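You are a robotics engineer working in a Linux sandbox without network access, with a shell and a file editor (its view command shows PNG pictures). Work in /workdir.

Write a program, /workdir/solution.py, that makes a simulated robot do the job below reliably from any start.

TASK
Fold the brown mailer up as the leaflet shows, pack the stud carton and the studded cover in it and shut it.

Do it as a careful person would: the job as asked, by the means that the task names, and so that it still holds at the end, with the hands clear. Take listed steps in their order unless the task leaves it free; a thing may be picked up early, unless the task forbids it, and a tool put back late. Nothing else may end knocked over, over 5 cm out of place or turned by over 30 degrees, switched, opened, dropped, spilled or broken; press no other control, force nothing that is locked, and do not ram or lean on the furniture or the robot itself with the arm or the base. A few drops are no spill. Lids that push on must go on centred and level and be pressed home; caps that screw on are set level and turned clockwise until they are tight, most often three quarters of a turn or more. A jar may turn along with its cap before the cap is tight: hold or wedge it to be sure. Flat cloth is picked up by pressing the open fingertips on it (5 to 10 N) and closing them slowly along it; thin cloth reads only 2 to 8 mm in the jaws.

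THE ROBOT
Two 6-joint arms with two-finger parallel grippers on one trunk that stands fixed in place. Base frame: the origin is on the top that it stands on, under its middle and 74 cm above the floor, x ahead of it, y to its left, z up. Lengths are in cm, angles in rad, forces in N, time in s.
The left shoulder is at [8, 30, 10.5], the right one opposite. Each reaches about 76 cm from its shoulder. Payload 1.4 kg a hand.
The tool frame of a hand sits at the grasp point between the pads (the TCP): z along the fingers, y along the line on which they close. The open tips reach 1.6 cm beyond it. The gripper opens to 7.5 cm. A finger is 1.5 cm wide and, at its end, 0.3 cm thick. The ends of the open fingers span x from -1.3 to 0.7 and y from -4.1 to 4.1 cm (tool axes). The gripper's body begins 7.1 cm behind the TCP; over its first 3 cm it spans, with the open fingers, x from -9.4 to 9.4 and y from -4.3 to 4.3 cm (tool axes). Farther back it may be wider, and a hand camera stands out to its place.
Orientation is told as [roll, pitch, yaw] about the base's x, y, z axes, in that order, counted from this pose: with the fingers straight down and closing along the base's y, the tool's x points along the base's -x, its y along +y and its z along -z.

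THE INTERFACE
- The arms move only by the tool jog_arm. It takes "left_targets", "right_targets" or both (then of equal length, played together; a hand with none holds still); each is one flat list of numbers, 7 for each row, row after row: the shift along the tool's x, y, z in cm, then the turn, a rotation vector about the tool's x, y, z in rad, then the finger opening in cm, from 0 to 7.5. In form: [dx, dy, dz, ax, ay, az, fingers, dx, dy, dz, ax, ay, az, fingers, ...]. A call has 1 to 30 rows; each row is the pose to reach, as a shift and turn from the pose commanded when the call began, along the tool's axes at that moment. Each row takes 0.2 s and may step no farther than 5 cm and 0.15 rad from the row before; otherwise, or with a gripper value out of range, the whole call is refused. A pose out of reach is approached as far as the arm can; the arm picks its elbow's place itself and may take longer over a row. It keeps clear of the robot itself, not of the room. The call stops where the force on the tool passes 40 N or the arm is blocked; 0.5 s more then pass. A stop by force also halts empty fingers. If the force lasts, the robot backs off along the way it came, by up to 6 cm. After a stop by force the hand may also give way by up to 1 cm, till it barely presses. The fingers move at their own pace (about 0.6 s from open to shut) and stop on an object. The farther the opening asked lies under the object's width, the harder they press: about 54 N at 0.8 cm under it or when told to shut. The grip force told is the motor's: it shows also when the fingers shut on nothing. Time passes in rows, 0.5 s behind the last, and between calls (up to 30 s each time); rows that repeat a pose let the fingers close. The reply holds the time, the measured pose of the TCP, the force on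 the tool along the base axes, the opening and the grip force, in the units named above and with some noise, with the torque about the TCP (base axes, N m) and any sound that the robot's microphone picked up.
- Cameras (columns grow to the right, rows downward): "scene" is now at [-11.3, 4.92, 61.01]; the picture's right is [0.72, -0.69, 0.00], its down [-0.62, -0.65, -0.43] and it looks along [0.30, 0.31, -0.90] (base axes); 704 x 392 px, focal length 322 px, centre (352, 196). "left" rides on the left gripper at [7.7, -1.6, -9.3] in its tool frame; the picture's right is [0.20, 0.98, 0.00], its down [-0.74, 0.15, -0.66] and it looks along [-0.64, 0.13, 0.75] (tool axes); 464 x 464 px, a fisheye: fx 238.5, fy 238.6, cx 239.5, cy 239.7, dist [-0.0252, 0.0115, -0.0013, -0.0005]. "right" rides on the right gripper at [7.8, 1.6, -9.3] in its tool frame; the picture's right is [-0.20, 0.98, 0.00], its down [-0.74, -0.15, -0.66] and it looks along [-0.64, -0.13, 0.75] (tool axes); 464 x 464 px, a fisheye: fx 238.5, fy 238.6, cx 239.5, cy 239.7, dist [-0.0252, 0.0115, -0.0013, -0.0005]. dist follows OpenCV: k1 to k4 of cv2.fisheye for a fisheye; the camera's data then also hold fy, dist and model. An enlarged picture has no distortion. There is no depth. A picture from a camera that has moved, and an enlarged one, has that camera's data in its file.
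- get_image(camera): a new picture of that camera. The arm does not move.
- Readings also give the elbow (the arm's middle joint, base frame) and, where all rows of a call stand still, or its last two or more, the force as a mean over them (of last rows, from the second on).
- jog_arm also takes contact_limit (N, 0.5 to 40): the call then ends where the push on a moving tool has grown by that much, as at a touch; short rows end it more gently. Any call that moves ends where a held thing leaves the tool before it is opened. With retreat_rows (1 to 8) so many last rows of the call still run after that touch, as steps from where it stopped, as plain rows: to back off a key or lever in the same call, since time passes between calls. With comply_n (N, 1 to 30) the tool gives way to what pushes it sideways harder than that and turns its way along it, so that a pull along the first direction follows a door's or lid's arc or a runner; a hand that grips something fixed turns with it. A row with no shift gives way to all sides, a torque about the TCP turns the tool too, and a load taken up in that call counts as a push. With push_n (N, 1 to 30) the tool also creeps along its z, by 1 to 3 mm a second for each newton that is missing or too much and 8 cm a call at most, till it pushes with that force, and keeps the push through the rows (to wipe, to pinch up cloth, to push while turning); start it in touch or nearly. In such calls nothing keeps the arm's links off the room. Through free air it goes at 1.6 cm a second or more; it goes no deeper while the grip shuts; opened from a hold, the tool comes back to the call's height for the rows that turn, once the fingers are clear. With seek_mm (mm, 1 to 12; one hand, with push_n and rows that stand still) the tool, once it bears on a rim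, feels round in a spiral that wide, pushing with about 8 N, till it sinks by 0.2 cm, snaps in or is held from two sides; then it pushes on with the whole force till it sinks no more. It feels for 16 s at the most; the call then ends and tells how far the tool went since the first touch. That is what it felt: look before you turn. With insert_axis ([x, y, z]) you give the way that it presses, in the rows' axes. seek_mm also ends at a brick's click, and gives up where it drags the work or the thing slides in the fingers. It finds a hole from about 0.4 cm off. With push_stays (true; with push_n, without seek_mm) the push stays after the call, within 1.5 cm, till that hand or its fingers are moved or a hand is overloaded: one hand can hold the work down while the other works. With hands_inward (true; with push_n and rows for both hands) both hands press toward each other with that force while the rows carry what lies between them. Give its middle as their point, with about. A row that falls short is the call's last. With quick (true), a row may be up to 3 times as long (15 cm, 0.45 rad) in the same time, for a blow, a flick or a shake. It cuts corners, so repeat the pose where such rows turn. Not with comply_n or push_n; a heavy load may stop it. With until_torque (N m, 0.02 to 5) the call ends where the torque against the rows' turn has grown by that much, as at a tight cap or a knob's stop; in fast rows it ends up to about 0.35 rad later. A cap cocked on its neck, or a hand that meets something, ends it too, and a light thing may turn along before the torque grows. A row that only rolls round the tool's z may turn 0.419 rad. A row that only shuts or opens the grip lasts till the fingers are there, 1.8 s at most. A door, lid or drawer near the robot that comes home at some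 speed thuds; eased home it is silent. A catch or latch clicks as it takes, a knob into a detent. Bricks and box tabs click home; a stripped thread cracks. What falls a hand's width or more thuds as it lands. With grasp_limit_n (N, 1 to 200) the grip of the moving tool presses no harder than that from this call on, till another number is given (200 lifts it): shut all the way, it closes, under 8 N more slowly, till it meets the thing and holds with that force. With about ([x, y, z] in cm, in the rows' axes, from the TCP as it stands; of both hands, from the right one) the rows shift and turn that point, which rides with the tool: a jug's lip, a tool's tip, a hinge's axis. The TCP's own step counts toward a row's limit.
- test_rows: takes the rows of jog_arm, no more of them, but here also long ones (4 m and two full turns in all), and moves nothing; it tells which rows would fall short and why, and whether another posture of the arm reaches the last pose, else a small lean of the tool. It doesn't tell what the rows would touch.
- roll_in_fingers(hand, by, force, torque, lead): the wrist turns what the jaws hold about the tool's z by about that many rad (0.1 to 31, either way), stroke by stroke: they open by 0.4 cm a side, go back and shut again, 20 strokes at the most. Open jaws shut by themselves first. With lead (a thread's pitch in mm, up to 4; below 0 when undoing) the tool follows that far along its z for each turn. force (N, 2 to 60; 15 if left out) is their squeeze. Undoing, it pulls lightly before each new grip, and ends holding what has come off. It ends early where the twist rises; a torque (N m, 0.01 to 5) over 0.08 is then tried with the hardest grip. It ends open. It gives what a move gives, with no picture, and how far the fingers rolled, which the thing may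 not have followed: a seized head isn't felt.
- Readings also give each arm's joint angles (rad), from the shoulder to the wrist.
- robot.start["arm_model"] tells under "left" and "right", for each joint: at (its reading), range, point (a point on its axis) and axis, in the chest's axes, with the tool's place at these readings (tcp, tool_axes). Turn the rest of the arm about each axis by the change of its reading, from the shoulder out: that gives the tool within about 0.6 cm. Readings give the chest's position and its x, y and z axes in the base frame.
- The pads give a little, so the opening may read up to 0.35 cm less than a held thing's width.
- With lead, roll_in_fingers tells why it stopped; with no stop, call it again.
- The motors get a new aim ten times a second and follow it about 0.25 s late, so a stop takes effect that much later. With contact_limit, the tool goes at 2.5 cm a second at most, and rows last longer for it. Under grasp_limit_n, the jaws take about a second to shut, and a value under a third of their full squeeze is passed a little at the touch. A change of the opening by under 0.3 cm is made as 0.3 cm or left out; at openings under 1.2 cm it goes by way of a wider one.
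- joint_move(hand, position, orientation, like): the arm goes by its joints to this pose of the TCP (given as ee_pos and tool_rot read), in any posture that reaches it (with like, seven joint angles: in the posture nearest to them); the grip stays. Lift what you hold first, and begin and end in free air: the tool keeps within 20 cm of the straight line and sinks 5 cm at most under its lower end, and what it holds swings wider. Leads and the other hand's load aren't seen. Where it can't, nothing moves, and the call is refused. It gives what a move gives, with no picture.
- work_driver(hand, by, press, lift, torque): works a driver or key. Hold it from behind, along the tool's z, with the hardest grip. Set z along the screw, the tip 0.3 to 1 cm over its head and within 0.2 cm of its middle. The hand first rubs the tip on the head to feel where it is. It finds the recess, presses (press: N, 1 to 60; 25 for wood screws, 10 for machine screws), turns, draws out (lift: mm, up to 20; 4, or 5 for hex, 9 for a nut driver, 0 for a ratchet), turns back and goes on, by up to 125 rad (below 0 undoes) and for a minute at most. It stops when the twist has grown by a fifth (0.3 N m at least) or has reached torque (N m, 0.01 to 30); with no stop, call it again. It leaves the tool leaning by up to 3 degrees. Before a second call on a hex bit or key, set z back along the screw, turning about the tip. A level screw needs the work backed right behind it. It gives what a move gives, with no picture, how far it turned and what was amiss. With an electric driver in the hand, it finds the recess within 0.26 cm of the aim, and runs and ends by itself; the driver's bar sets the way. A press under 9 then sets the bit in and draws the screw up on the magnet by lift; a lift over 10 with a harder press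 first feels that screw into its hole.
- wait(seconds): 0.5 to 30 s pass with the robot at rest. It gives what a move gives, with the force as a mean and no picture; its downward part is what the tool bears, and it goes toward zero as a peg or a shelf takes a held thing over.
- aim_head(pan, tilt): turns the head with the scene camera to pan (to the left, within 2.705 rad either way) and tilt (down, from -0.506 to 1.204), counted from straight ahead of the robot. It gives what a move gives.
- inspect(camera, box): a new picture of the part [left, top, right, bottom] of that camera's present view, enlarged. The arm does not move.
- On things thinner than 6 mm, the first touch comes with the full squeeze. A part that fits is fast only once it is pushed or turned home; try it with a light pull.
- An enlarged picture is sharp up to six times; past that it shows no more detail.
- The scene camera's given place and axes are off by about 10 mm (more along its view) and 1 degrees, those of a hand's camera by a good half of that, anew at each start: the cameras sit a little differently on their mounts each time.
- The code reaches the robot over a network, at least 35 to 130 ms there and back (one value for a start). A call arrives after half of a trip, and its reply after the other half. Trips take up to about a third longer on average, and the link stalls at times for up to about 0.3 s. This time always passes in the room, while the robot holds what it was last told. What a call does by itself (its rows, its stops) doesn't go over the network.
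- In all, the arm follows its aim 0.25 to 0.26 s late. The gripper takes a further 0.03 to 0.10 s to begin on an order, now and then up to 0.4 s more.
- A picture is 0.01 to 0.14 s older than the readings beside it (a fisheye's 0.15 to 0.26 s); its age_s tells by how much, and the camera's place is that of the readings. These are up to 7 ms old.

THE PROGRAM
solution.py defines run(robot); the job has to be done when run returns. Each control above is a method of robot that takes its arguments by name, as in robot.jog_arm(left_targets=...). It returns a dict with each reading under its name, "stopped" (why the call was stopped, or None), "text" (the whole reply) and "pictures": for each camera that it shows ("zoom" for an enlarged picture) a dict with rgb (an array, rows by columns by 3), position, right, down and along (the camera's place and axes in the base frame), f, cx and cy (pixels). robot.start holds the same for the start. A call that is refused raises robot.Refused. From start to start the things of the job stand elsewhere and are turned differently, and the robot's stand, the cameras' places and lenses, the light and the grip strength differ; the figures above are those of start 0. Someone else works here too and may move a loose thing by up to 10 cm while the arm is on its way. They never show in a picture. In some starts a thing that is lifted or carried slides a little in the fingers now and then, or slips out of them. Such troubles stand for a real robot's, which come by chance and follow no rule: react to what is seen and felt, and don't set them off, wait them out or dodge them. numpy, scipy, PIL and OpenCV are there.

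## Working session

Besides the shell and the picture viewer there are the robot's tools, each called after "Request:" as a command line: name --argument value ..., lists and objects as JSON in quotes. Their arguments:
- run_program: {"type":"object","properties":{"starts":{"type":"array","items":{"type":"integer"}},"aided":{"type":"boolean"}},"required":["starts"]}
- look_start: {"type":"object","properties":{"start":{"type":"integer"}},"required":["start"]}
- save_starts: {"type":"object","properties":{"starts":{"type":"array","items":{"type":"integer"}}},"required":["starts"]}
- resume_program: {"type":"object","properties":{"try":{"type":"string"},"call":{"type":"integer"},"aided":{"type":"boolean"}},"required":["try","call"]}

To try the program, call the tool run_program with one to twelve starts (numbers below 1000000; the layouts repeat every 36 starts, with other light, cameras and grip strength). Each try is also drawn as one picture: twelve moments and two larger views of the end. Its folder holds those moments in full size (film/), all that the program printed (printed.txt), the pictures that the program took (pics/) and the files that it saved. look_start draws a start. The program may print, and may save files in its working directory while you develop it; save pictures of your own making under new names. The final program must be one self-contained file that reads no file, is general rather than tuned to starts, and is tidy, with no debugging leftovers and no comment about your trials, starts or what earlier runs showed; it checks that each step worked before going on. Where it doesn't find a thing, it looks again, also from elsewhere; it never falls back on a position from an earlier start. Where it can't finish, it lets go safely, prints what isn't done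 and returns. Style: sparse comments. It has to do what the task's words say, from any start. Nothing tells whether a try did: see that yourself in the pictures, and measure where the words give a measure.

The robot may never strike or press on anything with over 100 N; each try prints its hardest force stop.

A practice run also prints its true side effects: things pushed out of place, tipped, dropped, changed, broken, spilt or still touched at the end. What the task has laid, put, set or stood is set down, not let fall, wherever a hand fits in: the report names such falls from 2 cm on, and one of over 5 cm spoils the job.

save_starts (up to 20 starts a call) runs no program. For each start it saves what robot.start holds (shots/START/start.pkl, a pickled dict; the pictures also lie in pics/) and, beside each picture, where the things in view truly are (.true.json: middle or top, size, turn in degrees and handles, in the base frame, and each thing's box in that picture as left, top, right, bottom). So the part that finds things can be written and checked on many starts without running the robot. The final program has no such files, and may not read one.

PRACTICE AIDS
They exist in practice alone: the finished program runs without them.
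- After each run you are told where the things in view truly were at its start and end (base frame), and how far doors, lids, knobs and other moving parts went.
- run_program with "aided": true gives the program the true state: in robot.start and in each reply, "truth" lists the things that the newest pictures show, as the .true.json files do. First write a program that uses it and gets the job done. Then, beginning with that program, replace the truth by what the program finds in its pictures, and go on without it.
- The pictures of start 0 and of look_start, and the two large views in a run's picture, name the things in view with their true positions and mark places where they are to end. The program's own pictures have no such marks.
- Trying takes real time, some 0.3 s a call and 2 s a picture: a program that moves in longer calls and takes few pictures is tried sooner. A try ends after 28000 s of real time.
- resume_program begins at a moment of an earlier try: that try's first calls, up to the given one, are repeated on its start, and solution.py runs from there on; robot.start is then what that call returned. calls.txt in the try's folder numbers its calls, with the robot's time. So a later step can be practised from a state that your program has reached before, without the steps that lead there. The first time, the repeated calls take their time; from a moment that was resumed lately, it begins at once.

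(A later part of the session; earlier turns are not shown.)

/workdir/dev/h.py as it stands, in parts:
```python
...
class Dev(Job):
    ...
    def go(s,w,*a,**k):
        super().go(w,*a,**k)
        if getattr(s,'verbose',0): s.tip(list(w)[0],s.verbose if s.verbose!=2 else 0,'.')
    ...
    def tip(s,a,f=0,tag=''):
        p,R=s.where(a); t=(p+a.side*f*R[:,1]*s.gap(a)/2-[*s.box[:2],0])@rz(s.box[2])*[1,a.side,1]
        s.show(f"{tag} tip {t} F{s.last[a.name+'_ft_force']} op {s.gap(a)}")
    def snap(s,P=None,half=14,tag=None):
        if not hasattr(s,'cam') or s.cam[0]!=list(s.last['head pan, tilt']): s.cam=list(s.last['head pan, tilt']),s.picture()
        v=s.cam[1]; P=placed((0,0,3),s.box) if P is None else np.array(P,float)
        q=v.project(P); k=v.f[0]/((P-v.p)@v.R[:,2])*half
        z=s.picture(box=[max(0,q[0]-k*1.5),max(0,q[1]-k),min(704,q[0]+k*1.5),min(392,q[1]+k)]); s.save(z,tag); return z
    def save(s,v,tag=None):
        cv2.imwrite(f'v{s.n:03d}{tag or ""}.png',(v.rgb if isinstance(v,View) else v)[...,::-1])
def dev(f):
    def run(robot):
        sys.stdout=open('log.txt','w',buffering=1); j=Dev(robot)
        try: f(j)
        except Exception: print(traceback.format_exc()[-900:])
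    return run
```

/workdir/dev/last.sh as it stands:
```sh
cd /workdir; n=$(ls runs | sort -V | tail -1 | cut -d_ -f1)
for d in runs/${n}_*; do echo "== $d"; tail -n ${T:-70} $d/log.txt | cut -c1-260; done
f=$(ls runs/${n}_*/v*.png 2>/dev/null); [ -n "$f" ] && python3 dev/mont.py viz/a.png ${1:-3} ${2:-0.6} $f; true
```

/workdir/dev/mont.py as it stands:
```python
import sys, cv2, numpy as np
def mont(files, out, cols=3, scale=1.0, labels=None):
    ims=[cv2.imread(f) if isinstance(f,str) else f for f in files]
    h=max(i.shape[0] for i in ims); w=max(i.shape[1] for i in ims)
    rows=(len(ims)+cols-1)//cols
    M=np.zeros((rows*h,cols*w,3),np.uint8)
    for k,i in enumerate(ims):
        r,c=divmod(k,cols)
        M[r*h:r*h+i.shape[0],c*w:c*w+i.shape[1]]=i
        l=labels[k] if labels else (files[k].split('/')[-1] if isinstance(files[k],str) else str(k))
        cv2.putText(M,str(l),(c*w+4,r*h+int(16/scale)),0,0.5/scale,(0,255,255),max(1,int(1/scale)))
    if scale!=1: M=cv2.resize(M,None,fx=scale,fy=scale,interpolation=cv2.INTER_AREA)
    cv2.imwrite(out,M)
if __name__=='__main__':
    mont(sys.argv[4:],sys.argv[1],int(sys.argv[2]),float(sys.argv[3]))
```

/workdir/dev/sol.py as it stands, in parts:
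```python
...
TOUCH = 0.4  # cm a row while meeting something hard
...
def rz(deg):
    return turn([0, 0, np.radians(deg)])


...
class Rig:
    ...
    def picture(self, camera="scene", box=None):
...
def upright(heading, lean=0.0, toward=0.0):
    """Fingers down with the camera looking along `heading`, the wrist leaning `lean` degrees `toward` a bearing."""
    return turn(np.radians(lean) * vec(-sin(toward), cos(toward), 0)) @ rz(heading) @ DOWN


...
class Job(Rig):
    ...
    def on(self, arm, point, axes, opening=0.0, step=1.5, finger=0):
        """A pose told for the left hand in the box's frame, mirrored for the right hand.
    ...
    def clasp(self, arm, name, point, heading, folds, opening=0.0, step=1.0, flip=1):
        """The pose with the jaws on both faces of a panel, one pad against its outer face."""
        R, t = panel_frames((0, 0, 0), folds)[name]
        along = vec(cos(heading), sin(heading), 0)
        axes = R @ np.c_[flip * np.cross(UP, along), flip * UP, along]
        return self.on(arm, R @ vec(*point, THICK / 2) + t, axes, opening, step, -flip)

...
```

```bash
cd /workdir; for s in 14 33; do echo "== $s"; grep -a "MARK table" runs/064_start$s/log.txt | cut -c1-100; sed -n '/MARK square/,$p' runs/064_start$s/log.txt | grep -a '^ *\[\|^sol' | grep -av '^\[[0-9]*\]     \[\|MARK begin\|(65\|(90\|(115\|(132' | sed 's/ F\[[^]]*\]//; s/  */ /g; s/moved \[[^]]*\]//' | head -${N:-52} | cut -c1-165; done
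```

```text
== 14
[67] MARK table [48.   33.88] t=110 box [  33.7  -28.2 -145. ]  
[224] MARK square t=377 box [32.6 -0.8 1. ] 
[227] LOOK 0.016 err [ 0.22 -0.61 -0.14]  0.2s
[229] tipped box [32.8 -0.8 1. ] tilt 8 LID=-4
[230] in tip [-9.63 6.82 0.75] op 7.5 box [32.8 -0.8 1. ] tilt 8 LID=-4
[232] on pad tip [-9.8 7.14 0.24] op 7.5 box [33.5 -1.3 3. ] tilt 5 FW=5 BW=5 LID=-4
[233] gripped tip [-8.35 7.24 2.38] op 0.85 box [35. -1.6 8. ] tilt 4 FW=14 BW=4
[237] over tip [-3.63 5.19 5.25] op 0.74 box [27.5 -0.4 1. ] FW=109
 [238] MOVED box [27.5 -0.4 1. ] [24.2 -0.9 2. ]
[239] LOOK 0.018 err [ 0.22 -0.6 -0.37]  FW=85/105 0.6s
 [240] MOVED box [24.2 -0.9 2. ] [30.3 -6.4 9. ]
[241] LOOK 0.037 err [ 0.08 -0.42 -0.53]  FW=85/86 0.3s
 [242] MOVED box [30.3 -6.4 9. ] [29.2 -9.2 8. ]
[243] LOOK 0.041 err [-0.08 -0.36 -0.94]  FW=86/81 0.2s
[245] LOOK 0.039 err [-0.01 -0.44 -0.74]  FW=86/78 0.2s
[247] lifted tip [12.03 20.43 1.29] op 5.96 box [ 26.9 -11.3 10. ] tilt 2 FW=80 rBE=2 rOW=2
[248] forked tip [ 9.13 13.62 0.82] op 5.98 box [ 26.9 -11.3 10. ] tilt 2 FW=80 rBE=2 rOW=2
[250] gripped tip [ 9.2 13.46 2.66] op 0.0 box [ 26.8 -10.9 7. ] FW=82 rBE=2
[250] FAILED Traceback (most recent call last):
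sol.Lost: the card is not in the jaws
[256] LOOK 0.030 err [-0.32 -0.48 0.03]  FW=86/64 BW=-0/-0 0.8s
[258] LOOK 0.021 err [-0.46 -0.44 -0.58]  FW=86/64 BW=0/-0 0.3s
[259] held tip [-5.69 6.36 3.4 ] op 0.25 box [ 27.2 -10.6 8. ] FW=88
[261] LOOK 0.015 err [ 0.26 -0.57 -0.2 ]  FW=90/89 BW=-1/0 0.3s
[263] lifted tip [12.05 20.5 1.22] op 5.96 box [27.3 -9.2 9. ] tilt 7 FW=89 rBE=2 rOW=2 rWT=4
[264] forked tip [ 9.22 13.58 0.83] op 5.96 box [27.3 -9.2 9. ] tilt 7 FW=89 rBE=2 rOW=2 rWT=4
[266] gripped tip [ 9.39 13.24 2.51] op 0.21 box [27.5 -8.5 8. ] tilt 3 FW=92 lBE=38 rBE=2
[267] 35 box [27.1 -8.3 10. ] tilt 10 FW=99 BW=23 lBE=29 rBE=2
[274] (148, -22, 0.3) tip [ 4.06 13.04 4.51] op 0.21 box [27.5 -8.7 4. ] tilt 9 FW=67 BW=138 lBE=-18 rBE=2
[280] LOOK 0.018 err [ 0.02 -0.41 -0.03]  FW=90/67 BW=78/78 0.7s
[282] LOOK 0.010 err [ 0.06 -0.28 -0.26]  FW=90/67 BW=78/78 0.3s
[283] held tip [-5.89 6.08 3.64] op 0.28 box [28.2 -8.1 4. ] FW=89 BW=73 lBE=-2
[285] LOOK 0.014 err [ 0.37 -0.28 0.16]  FW=90/89 BW=74/73 0.3s
[287] LOOK 0.017 err [ 0.35 -0.32 0.62]  FW=90/88 BW=73/73 0.3s
[290] back ear tip [4.08 8.14 2.85] op 0.0 box [27.1 1.4 20. ] tilt 1 FW=88 BW=75 lBE=-2 rBE=130 lOW=2
[294] front ear tip [-3.24 8.05 2.37] op 0.0 box [27.1 1.5 20. ] tilt 1 FW=88 BW=72 rFE=129 lBE=-2 rBE=75
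[297] LOOK 0.012 err [ 0.25 -0.25 -0.19]  FW=90/88 BW=73/72 rBE=77/75 0.9s
[300] LOOK 0.018 err [ 0.13 -0.48 -0.4 ]  FW=90/68 BW=72/72 0.3s
[302] LOOK 0.012 err [ 0.18 -0.52 -0.36]  FW=90/68 BW=72/72 0.3s
[303] held tip [-5.92 6.17 3.35] op 0.25 box [27.9 2.1 18. ] FW=89 BW=71 rFE=74 lBE=-2 rBE=75
[305] LOOK 0.017 err [ 0.29 -0.56 -1.09]  FW=90/88 BW=72/71 0.3s
[308] back ear tip [4.16 8.16 2.81] op 0.0 box [28. -6.6 -9. ] tilt 1 FW=88 BW=71 rFE=74 lBE=129 rBE=75
[312] front ear tip [-3.24 8.3 2.28] op 0.0 box [28.2 -7. -9. ] FW=87 BW=71 lFE=127 rFE=74 lBE=75 rBE=75
[315] LOOK 0.018 err [ 0.22 -0.54 -0.5 ]  FW=90/87 BW=72/71 lBE=78/75 1.0s
[317] LOOK 0.017 err [ 0.21 -0.48 -0. ]  FW=90/87 BW=72/71 0.3s
[319] rolled box [26.2 -6.4 -6. ] tilt 11 FW=87 BW=71 lFE=74 rFE=74 lBE=75 rBE=75 rOW=10
[321] under tip [-0.8 20.76 3.99] op 0.0 box [26.4 -6. -7. ] tilt 1 FW=88 BW=71 lFE=74 rFE=74 lBE=75 rBE=75 lOW=17 lWT=11 lIW=10
[325] up tip [-0.98 11.44 4.44] op 5.98 box [26.4 -6.3 -7. ] FW=87 BW=71 lFE=90 rFE=74 lBE=95 rBE=75 lOW=90 lWT=38 lIW=14
[326] caged tip [-0.52 11.06 4.91] op 5.66 box [26.4 -6.3 -7. ] FW=87 BW=71 lFE=90 rFE=74 lBE=99 rBE=75 lOW=90 lWT=54 lIW=19
[328] free box [26.5 -6.5 -7. ] FW=82 BW=71 lFE=90 rFE=74 lBE=99 rBE=75 lOW=90 lWT=53 lIW=18
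[330] propped tip [6.51 8.53 7.89] op 0.0 box [26.3 -6.6 -8. ] FW=82 BW=85 lFE=90 rFE=74 lBE=90 rBE=75 lOW=90 lWT=54 lIW=16
[331] backed tip [-0.23 10.34 4.27] op 4.67 box [26.4 -7. -9. ] FW=84 BW=85 lFE=90 rFE=74 lBE=90 rBE=75 lOW=90 lWT=81 lIW=37
[332] low tip [-0.08 10.18 2.25] op 2.19 box [26.2 -7.3 -9. ] FW=84 BW=85 lFE=90 rFE=74 lBE=90 rBE=75 lOW=90 lWT=90 lIW=72
== 33
[108] MARK table [42.5  34.75] t=171 box [ 26.5 -24.  155. ]  
[272] MARK square t=451 box [32.7 -1.2 0. ] 
[275] LOOK 0.016 err [0.33 0. 0.76]  0.2s
[277] tipped box [33. -1.2 0. ] tilt 11 LID=-2
[278] in tip [-9.53 6.63 0.8 ] op 7.44 box [33. -1.2 0. ] tilt 11 LID=-2
[280] on pad tip [-9.62 6.89 0.6 ] op 7.46 box [33.5 -1.6 2. ] tilt 6 FW=5 BW=5 LID=-2
[281] gripped tip [-8.12 6.65 2.74] op 0.0 box [35.4 -2.1 11. ] 
[281] FAILED Traceback (most recent call last):
sol.Lost: the card is not in the jaws
[286] LOOK 0.031 err [-0. 0.23 0.14]  FW=9/1 0.6s
 [295] SAG l [-0.04 0.68 0.06] [-0.82 0.57 -0.8 -0.03 0.37 -1.11]
[296] LOOK 0.031 err [-0.02 0.23 0.71]  FW=9/1 0.2s
[296] MARK square t=514 box [34. -1.5 2. ] 
 [298] SAG l [-0.17 0.04 0.65] [ 0.03 -0.9 0.08 0.72 0.05 -0.11]
[299] LOOK 0.014 err [-0.01 0.05 0.88]  FW=9/1 0.2s
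[301] tipped box [34.2 -1.5 2. ] tilt 12 
[302] in tip [-9.51 6.66 0.72] op 7.44 box [34.2 -1.5 2. ] tilt 12 
[304] on pad tip [-9.63 6.84 0.57] op 7.46 box [34.7 -1.8 4. ] tilt 5 FW=5 BW=4
[305] gripped tip [-8.25 7.27 2.37] op 0.81 box [36.2 -2.1 9. ] tilt 5 FW=11
 [308] STOP stopped in row 23 (right hand): the held thing left the tool; the commanded pose is now the measured one
[310] over tip [-3.45 6.48 2.27] op 0.0 box [32.9 -0.9 4. ] FW=22
[311] FAILED Traceback (most recent call last):
sol.Lost: the card is not in the jaws
[314] LOOK 0.031 err [-0.06 0.12 0.22]  FW=20/20 0.6s
[314] MARK square t=572 box [32.8 -0.9 4. ] FW=20
[317] LOOK 0.014 err [-0.11 0.05 -0.22]  FW=20/20 0.2s
[319] tipped box [33. -0.9 4. ] tilt 10 FW=20 BW=-2 LID=-2
[320] in tip [-9.39 6.62 0.87] op 7.48 box [33. -0.9 4. ] tilt 10 FW=20 BW=-2 LID=-2
[322] on pad tip [-9.51 6.7 0.72] op 7.48 box [33. -1. 5.] FW=27 LID=-2
[323] gripped tip [-7.73 6.51 3.57] op 0.27 box [34.2 -1.5 7. ] FW=46
 [325] SAG l [ 0.13 -0.1 -0.73] [ 0.27 0.85 0.86 -0.83 -0.03 0.21]
[327] over tip [-3.21 6. 3.24] op 0.27 box [25.1 -1.5 2. ] tilt 1 FW=142 lFE=-11 rFE=-11
[329] LOOK 0.019 err [ 0.28 -0.08 -0.07]  FW=85/93 0.6s
 [330] MOVED box [24.9 -1.5 1. ] [28.9 -7.8 8. ]
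[331] LOOK 0.028 err [0.28 0.07 0.12]  FW=85/87 0.2s
 [332] MOVED box [28.9 -7.8 8. ] [28.2 -9.2 8. ]
[333] LOOK 0.031 err [0.2 0.06 0.18]  FW=86/84 0.2s
[335] lifted tip [11.93 20.37 1.18] op 5.97 box [ 27.8 -11.1 9. ] tilt 2 FW=85 rBE=2 rOW=2
[336] forked tip [ 9.19 13.47 0.81] op 5.97 box [ 27.8 -11.2 8. ] tilt 2 FW=85 lBE=5 rBE=2 rOW=2
[338] gripped tip [ 9.14 12.83 2.81] op 0.18 box [ 27.5 -10.8 7. ] FW=86 lBE=36 rBE=2
[339] 35 box [ 27.3 -10.6 7. ] tilt 8 FW=94 BW=23 lBE=28 rBE=2 rOW=2
[346] (148, -22, 0.3) tip [ 3.97 12.79 4.78] op 0.18 box [ 28.3 -11.4 6. ] tilt 8 FW=82 BW=139 lBE=-18 rBE=2
[352] LOOK 0.017 err [0.3 0.13 0.94]  FW=86/82 BW=81/80 0.7s
[354] LOOK 0.010 err [0.29 0.27 0.7 ]  FW=86/82 BW=81/80 0.3s
[355] held tip [-6.3 6.49 3.43] op 0.26 box [ 28.6 -10.5 7. ] FW=91 BW=76 lBE=-3
[357] LOOK 0.013 err [0.27 0.31 0.55]  FW=90/90 BW=77/76 0.3s
[360] back ear tip [3.94 8.04 2.71] op 0.0 box [27. 0.3 19. ] tilt 1 FW=90 BW=77 lBE=-3 rBE=130
 [363] TXT ["right hand out of reach, approached as far as the arm can: row 1 (row 1: the arm would meet the robot's body; short by 0.8 cm and 0.017 rad)"]
[363] FAILED play({arm: r[1:] for arm, r in rows.items()}, hold, **options)
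sol.Failed: a move ended early (out of reach)
 [368] SAG l [ 0.03 0.04 -0.6 ] [-0.13 0.28 1.09 -1.12 -0.15 -0.13]
[369] LOOK 0.024 err [0.23 0.19 0.15]  FW=90/83 BW=73/72 rBE=79/75 rFE=76/-1 1.0s
[371] LOOK 0.013 err [0.23 0.13 0.25]  FW=90/83 BW=73/72 0.3s
```

```bash
cd /workdir; cat > dev/lg.sh <<'E'
# lg.sh run from count
sed -n "/^\[$2\]/,\$p" /workdir/runs/$1/log.txt | grep -a '^ *\[\|^sol' | grep -av '^\[[0-9]*\]     \[\|MARK begin\|(65\|(90\|(115\|(132\|Traceback' | sed 's/  */ /g; s/moved \[[^]]*\]//; s/ r[FB]E=7.//g;s/\[ /[/g' | head -$3 | cut -c1-${4:-175}
E
bash dev/lg.sh 064_start14 333 16; echo; grep -a -n "MARK begin rolling" runs/064_start33/log.txt | cut -c1-50;  bash dev/lg.sh 064_start33 $(grep -a "rolled box" runs/064_start33/log.txt | head -1 | cut -c2-4) 22; grep -a "TIGHT\|SAG" runs/064_start12/log.txt | tail -3
```

```text
[333] squeezed tip [-0.07 9.75 2.35] F[0.6, -2.7, 4.7] op 0.85 box [26.3 -7.8 -8. ] tilt 3 FW=83 BW=86 lFE=90 lBE=90 lOW=90 lWT=71 lIW=109
[335] light 4.7 tip [-0.91 10.59 3.63] F[0.6, 0.2, -0.1] op 1.01 box [25.7 -6. -8. ] tilt 2 FW=83 BW=83 lFE=90 lBE=90 lOW=90 lWT=69 lIW=109
[336] slid 0 tip [-0.44 10.31 1.35] F[-1.9, 2.4, 10.3] op 1.01 box [26. -6.5 -8. ] FW=83 BW=84 lFE=90 lBE=90 lOW=90 lWT=69 lIW=109
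[338] light 17.9 tip [-1.03 10.75 3.61] F[-0.1, -0.1, -0.4] op 0.99 box [25.4 -5.9 -7. ] tilt 3 FW=83 BW=83 lFE=90 lBE=90 lOW=90 lWT=70 lIW=109
[339] slid 0 tip [-0.47 10.44 1.52] F[-4.1, 2.6, 11.2] op 0.92 box [25.8 -6.5 -8. ] FW=83 BW=83 lFE=90 lBE=90 lOW=90 lWT=71 lIW=109
[341] light 6.8 tip [-0.79 10.49 3.85] F[0.3, 0.5, -0.7] op 0.92 box [25.7 -6.3 -7. ] FW=83 BW=83 lFE=90 lBE=90 lOW=90 lWT=69 lIW=111
[342] slid 0 tip [0.06 10.33 2. ] F[-3.7, 3.7, 11.8] op 0.94 box [25.9 -6.5 -8. ] FW=84 BW=84 lFE=90 lBE=90 lOW=90 lWT=77 lIW=103
[344] light 3.8 tip [-0.75 10.56 3.78] F[0.5, -0.3, 0.1] op 0.94 box [25.6 -6.3 -7. ] FW=84 BW=84 lFE=90 lBE=90 lOW=90 lWT=76 lIW=104
[345] slid 0 tip [0. 10.28 1.39] F[-0.9, 1.8, 7.0] op 0.94 box [25.8 -6.5 -7. ] FW=84 BW=84 lFE=90 lBE=90 lOW=90 lWT=78 lIW=102
[347] light 20.9 tip [-0.76 10.53 3.9 ] F[-0.7, 1.0, -0.1] op 0.9 box [25.1 -6.2 -7. ] FW=84 BW=84 lFE=90 lBE=90 lOW=90 lWT=77 lIW=103
[348] slid 0 tip [0.39 9.82 3.5 ] F[-6.8, 3.6, 19.9] op 0.92 box [26. -7. -8.] FW=84 BW=84 lFE=90 lBE=90 lOW=90 lWT=78 lIW=102
[350] held clicks 0 tip [-0.93 10.46 2.41] F[-1.8, 0.3, 0.2] op 0.85 box [26. -6.4 -8. ] FW=84 BW=84 lFE=90 lBE=90 lOW=90 lWT=77 lIW=103
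sol.Failed: the tabs did not click home
[356] LOOK 0.023 err [0.17 -0.55 -0.13]  FW=90/84 BW=87/86 lOW=90/90 lWT=46/76 lIW=45/103 1.1s
[358] LOOK 0.009 err [0.2 -0.67 0. ]  FW=90/84 BW=87/86 0.3s
[359] held tip [-6.37 6.66 3.18] F[0.5, -0.4, 1.2] op 0.23 box [26.3 -6.5 -8. ] FW=90 BW=84 lFE=90 lBE=90 lOW=90 lWT=76 lIW=103

171:[384] MARK begin rolling the left side wall t=
205:[425] MARK begin rolling the left side wall t=
227:[451] MARK begin rolling the left side wall t=
255:[485] MARK begin rolling the left side wall t=
[388] rolled box [26.7 -7. -7. ] tilt 8 FW=88 BW=73 lFE=76 lBE=76 rOW=2 rWT=5
[390] under tip [-0.63 20.69 4.03] F[2.6, 2.5, -3.0] op 0.0 box [26.8 -6.4 -8. ] tilt 1 FW=88 BW=73 lFE=77 lBE=75 lOW=21 lWT=12 lIW=10
[394] up tip [-0.88 11.67 4.27] F[1.4, 5.3, 3.8] op 5.98 box [26.7 -6.4 -8. ] tilt 1 FW=88 BW=72 lFE=90 lBE=96 lOW=90 lWT=42 lIW=13
[395] caged tip [-0.59 11.59 4.53] F[-1.4, 5.3, 1.2] op 5.69 box [26.7 -6.5 -8. ] tilt 1 FW=88 BW=73 lFE=90 lBE=99 lOW=90 lWT=56 lIW=22
[397] free box [26.7 -6.8 -8. ] FW=87 BW=73 lFE=90 lBE=99 lOW=90 lWT=56 lIW=17
[399] propped tip [6.79 8.56 7.91] F[4.1, -1.4, 0.4] op 0.0 box [26.5 -7. -9. ] FW=86 BW=85 lFE=90 lBE=90 lOW=90 lWT=55 lIW=16
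[400] backed tip [-0.32 10.44 4.26] F[0.3, 3.3, 1.3] op 4.69 box [26.4 -7.6 -10. ] FW=86 BW=85 lFE=90 lBE=90 lOW=90 lWT=94 lIW=21
[401] low tip [0.01 10.08 2.56] F[0.6, -3.3, 5.7] op 2.44 box [26.4 -8.1 -10. ] FW=86 BW=86 lFE=89 lBE=89 lOW=89 lWT=97 lIW=60
[402] squeezed tip [0.04 9.42 2.65] F[-0.4, -2.1, 3.6] op 1.3 box [26.4 -8.7 -9. ] FW=86 BW=87 lFE=90 lBE=90 lOW=89 lWT=74 lIW=98
[404] light 5.8 tip [-1.04 10.27 3.68] F[-0.4, -0.3, -2.2] op 1.38 box [26.1 -7. -9. ] tilt 1 FW=86 BW=86 lFE=90 lBE=90 lOW=89 lWT=74 lIW=97
[405] slid 0 tip [0.12 9.28 2.44] F[-2.9, 2.6, 12.6] op 1.43 box [26.7 -8.1 -11. ] FW=85 BW=87 lFE=90 lBE=90 lOW=89 lWT=74 lIW=97
[407] light 5.5 tip [-1.02 10.49 3.89] F[0.0, -0.7, -2.3] op 1.38 box [25.9 -6.7 -9. ] tilt 3 FW=85 BW=87 lFE=90 lBE=90 lOW=89 lWT=73 lIW=99
[408] slid 0 tip [-0.06 9.51 2.06] F[-1.1, 0.8, 12.5] op 1.41 box [26.6 -7.9 -10. ] FW=85 BW=87 lFE=90 lBE=90 lOW=89 lWT=73 lIW=99
[410] light 5.1 tip [-0.95 10.44 3.69] F[-1.3, 0.6, -1.9] op 1.36 box [25.8 -6.7 -9. ] tilt 3 FW=85 BW=87 lFE=90 lBE=90 lOW=89 lWT=72 lIW=101
[411] slid 0 tip [-0.28 9.65 1.81] F[-3.8, 2.7, 10.5] op 1.4 box [26.4 -7.7 -9. ] FW=85 BW=86 lFE=90 lBE=90 lOW=89 lWT=72 lIW=101
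[413] light 4.8 tip [-1.09 10.61 3.75] F[-0.3, -0.2, -3.1] op 1.36 box [25.7 -6.5 -9. ] tilt 4 FW=85 BW=86 lFE=90 lBE=90 lOW=89 lWT=72 lIW=102
[414] slid 0 tip [-0.28 9.7 1.59] F[-2.9, 2.0, 9.6] op 1.38 box [26.3 -7.6 -9. ] FW=85 BW=86 lFE=90 lBE=90 lOW=89 lWT=72 lIW=102
[416] light 4.3 tip [-0.98 10.62 3.75] F[0.5, -0.5, -2.7] op 1.36 box [25.6 -6.5 -9. ] tilt 4 FW=85 BW=86 lFE=90 lBE=90 lOW=90 lWT=71 lIW=103
[417] slid 0 tip [-0.53 9.9 1.39] F[-1.2, 3.0, 8.1] op 1.36 box [26.1 -7.3 -9. ] FW=85 BW=86 lFE=90 lBE=90 lOW=90 lWT=71 lIW=103
[419] held clicks 0 tip [-0.81 10.29 2.52] F[-0.7, -0.1, -0.7] op 0.87 box [26.2 -7.3 -9. ] FW=85 BW=86 lFE=90 lBE=90 lOW=90 lWT=71 lIW=109
sol.Failed: the tabs did not click home
[425] LOOK 0.022 err [0.25 0.07 0.62]  FW=91/85 BW=88/86 lOW=91/90 lWT=46/70 lIW=45/109 1.0s
```

```bash
cd /workdir; cat > solution.py <<'E'
import sys; sys.path.insert(0,'/workdir/dev')
from h import *
def main(j):
    self=j; helper,hand=j.arms
    def wall(angle, opening=0.0, shift=(0, 0, 0.3), step=1.0):
        p, *rest = self.clasp(hand, "front", (-9.3, 6.5), -30, {"front": angle}, opening, step)
        return p + rz(self.box[2]) @ shift, *rest
    def flap(z, step=2.5): return self.on(helper, (27, 1, z), upright(50, 45, 145), 0, step)
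    def floor(z, step=2.5,x=3): return self.on(helper, (x, 6, z), upright(-40, 20, 130), 0, step)
    def st(t):
        j.tip(helper,0,t); print('    ',{k:j.T[k]['centre'] for k in ('FW','lFE','rFE','lIW','rIW','BW') if k in j.T})
    j.go({helper:[flap(0,.3),flap(5)]}); st('off'); j.snap(half=16); j.save(j.picture('right'))
    j.go({helper:[floor(6),floor(3)]}); st('above'); j.save(j.picture('left'))
    for z in (-.7,-1.5,-2.3):
        j.go({helper:[floor(z,TOUCH)]}); st(z)
    j.snap(half=16); j.save(j.picture('right')); j.save(j.picture('left'))
run=dev(main)
E
```

```text
(no output)
```

Request:
resume_program --try "064_start4" --call 186 --aided true

```text
start 4: the program ran to its end; ended at 322 s after 12 calls; force stops 0; side effects: spares box is still touched; spares box front is still touched; picture: runs/065_start4/film.png
truly, at the start (base frame, cm): brown mailer middle [22.8, 8.7, 0.2], turned 63.0 degrees; stud carton middle [27.4, 37.9, 1.0], turned -33.0 degrees; brown mailer inside top [22.4, 8.9, 0.3], turned 63.0 degrees; studded cover middle [10.5, 47.9, 0.9], turned 165.0 degrees; brown mailer right inner wall middle [32.2, 27.0, 0.2], turned to 0.0 degrees (shut 90.0, open 0.0); brown mailer right wall top middle [30.7, 24.1, 0.2], turned to 0.0 degrees (shut 90.0, open 0.0); brown mailer right outer wall middle [29.1, 21.1, 0.2], turned to 0.0 degrees (shut 90.0, open 0.0); brown mailer right front ear middle [36.9, 16.3, 0.2], turned to -0.0 degrees (shut 90.0, open 0.0); brown mailer right back ear middle [20.7, 24.6, 0.2], turned to 0.0 degrees (shut 90.0, open 0.0); brown mailer front wall middle [31.0, 4.5, 0.2], turned to 0.0 degrees (shut 90.0, open 0.0); brown mailer left front ear middle [24.8, -7.2,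 0.2], turned to -0.0 degrees (shut 90.0, open 0.0); brown mailer right lid wing middle [11.9, 27.7, 0.2], turned to 0.0 degrees (shut 90.0, open 0.0); brown mailer back wall middle [14.6, 12.9, 0.2], turned to -0.0 degrees (shut 90.0, open 0.0); brown mailer left inner wall middle [13.4, -9.7, 0.2], turned to 0.0 degrees (shut 90.0, open 0.0); brown mailer left wall top middle [14.9, -6.7, 0.2], turned to 0.0 degrees (shut 90.0, open 0.0); brown mailer left outer wall middle [16.5, -3.7, 0.2], turned to 0.0 degrees (shut 90.0, open 0.0)
truly, at the end (base frame, cm): brown mailer middle [30.5, -2.2, 0.2], turned -83.0 degrees; stud carton middle [27.4, 37.9, 1.0], turned -33.0 degrees; brown mailer inside top [30.9, -2.1, 0.3], turned -83.0 degrees; studded cover middle [10.5, 47.9, 0.9], turned 165.0 degrees; brown mailer front wall middle [21.4, -3.3, 0.5], turned to 7.0 degrees (shut 90.0, open 0.0); brown mailer left outer wall middle [28.8, 11.6, 0.2], turned to 0.5 degrees (shut 90.0, open 0.0); brown mailer right front ear middle [23.1, -16.4, 0.5], turned to 0.6 degrees (shut 90.0, open 0.0); brown mailer back wall middle [39.6, -1.0, 0.2], turned to 0.0 degrees (shut 90.0, open 0.0); brown mailer left back ear middle [37.9, 12.1, 0.2], turned to 0.2 degrees (shut 90.0, open 0.0); brown mailer left wall top middle [28.4, 15.0, 0.2], turned to 0.3 degrees (shut 90.0, open 0.0); brown mailer right outer wall middle [32.2, -16.0, 0.2], turned to 0.0 degrees (shut 90.0, open 0.0); brown mailer left front ear middle [19.9, 9.9, 0.5], turned to 0.1 degrees (shut 90.0, open 0.0); brown mailer left inner wall middle [28.0, 18.3, 0.3], turned to -0.0 degrees (shut 90.0, open 0.0); brown mailer right wall top middle [32.6, -19.3, 0.2], turned to 0.4 degrees (shut 90.0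, open 0.0); brown mailer left lid wing middle [47.3, 11.9, 0.1], turned to 0.1 degrees (shut 90.0, open 0.0); brown mailer lid middle [48.6, 0.1, 0.1], turned to -0.7 degrees (shut 90.0, open 0.0)
truly, parts that move: brown mailer right inner wall turns from 90 (shut) to 0 (open) degrees: 0 at the start, 0 to 0 on the way, 0 at the end; brown mailer right wall top turns from 90 (shut) to 0 (open) degrees: 0 at the start, 0 to 0.6 on the way, 0.4 at the end; brown mailer right outer wall turns from 90 (shut) to 0 (open) degrees: 0 at the start, 0 to 0.7 on the way, 0 at the end; brown mailer right front ear turns from 90 (shut) to 0 (open) degrees: -0 at the start, -0 to 0.6 on the way, 0.6 at the end; brown mailer right back ear turns from 90 (shut) to 0 (open) degrees: 0 at the start, -0.1 to 0.1 on the way, 0 at the end; brown mailer front wall turns from 90 (shut) to 0 (open) degrees: 0 at the start, -0.5 to 7 on the way, 7 at the end; brown mailer left front ear turns from 90 (shut) to 0 (open) degrees: -0 at the start, -0.4 to 0.1 on the way, 0.1 at the end; brown mailer right lid wing turns from 90 (shut) to 0 (open) degrees: 0 at the start, 0 to 0.4 on the way, 0.4 at the end
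```

```bash
cd /workdir; bash dev/last.sh 3 0.7
```

```text
== runs/065_start4
[187] off tip [26.96  1.03  4.82] F[-1.0, 0.0, -3.2] op 0.0 box [28.9 -1.2  0. ] tilt 10 
     {'FW': [19.9, -1.2, 3.4], 'lFE': [20.0, 12.1, 3.4], 'rFE': [20.0, -14.4, 3.4], 'lIW': [28.8, 19.4, 0.2], 'rIW': [28.9, -21.8, 1.8], 'BW': [38.0, -1.2, 0.2]}
[191] above tip [2.9  6.12 3.07] F[1.1, -0.2, 1.1] op 0.0 box [28.9 -1.2  0. ] tilt 10 
     {'FW': [19.9, -1.2, 3.4], 'lFE': [20.0, 12.1, 3.3], 'rFE': [20.0, -14.4, 3.4], 'lIW': [28.9, 19.4, 1.8], 'rIW': [28.9, -21.8, 1.8], 'BW': [38.0, -1.2, 0.2]}
[193] -0.7 tip [3.38 5.64 0.52] F[0.8, 1.1, 6.6] op 0.0 box [29.8 -1.8  4. ] tilt 5 FW=5 BW=4
     {'FW': [20.7, -2.3, 1.8], 'lFE': [20.0, 10.9, 1.8], 'rFE': [21.6, -15.5, 1.8], 'lIW': [28.5, 18.8, 0.8], 'rIW': [31.0, -22.3, 0.8], 'BW': [38.9, -1.2, 0.1]}
[194] -1.5 tip [3.33 5.62 0.35] F[-1.0, 1.7, 10.6] op 0.0 box [29.8 -1.8  4. ] tilt 4 FW=7 BW=4
     {'FW': [20.7, -2.3, 1.7], 'lFE': [20.0, 10.9, 1.7], 'rFE': [21.6, -15.6, 1.7], 'lIW': [28.5, 18.8, 0.7], 'rIW': [31.1, -22.4, 0.7], 'BW': [38.9, -1.2, 0.2]}
[195] -2.3 tip [3.69 5.37 0.09] F[-1.0, 2.4, 14.6] op 0.0 box [30.5 -2.2  7. ]  FW=7
     {'FW': [21.4, -3.3, 0.5], 'lFE': [19.9, 9.9, 0.5], 'rFE': [23.1, -16.4, 0.5], 'lIW': [28.0, 18.3, 0.3], 'rIW': [31.1, -22.4, 0.7], 'BW': [39.6, -1.0, 0.2]}
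```

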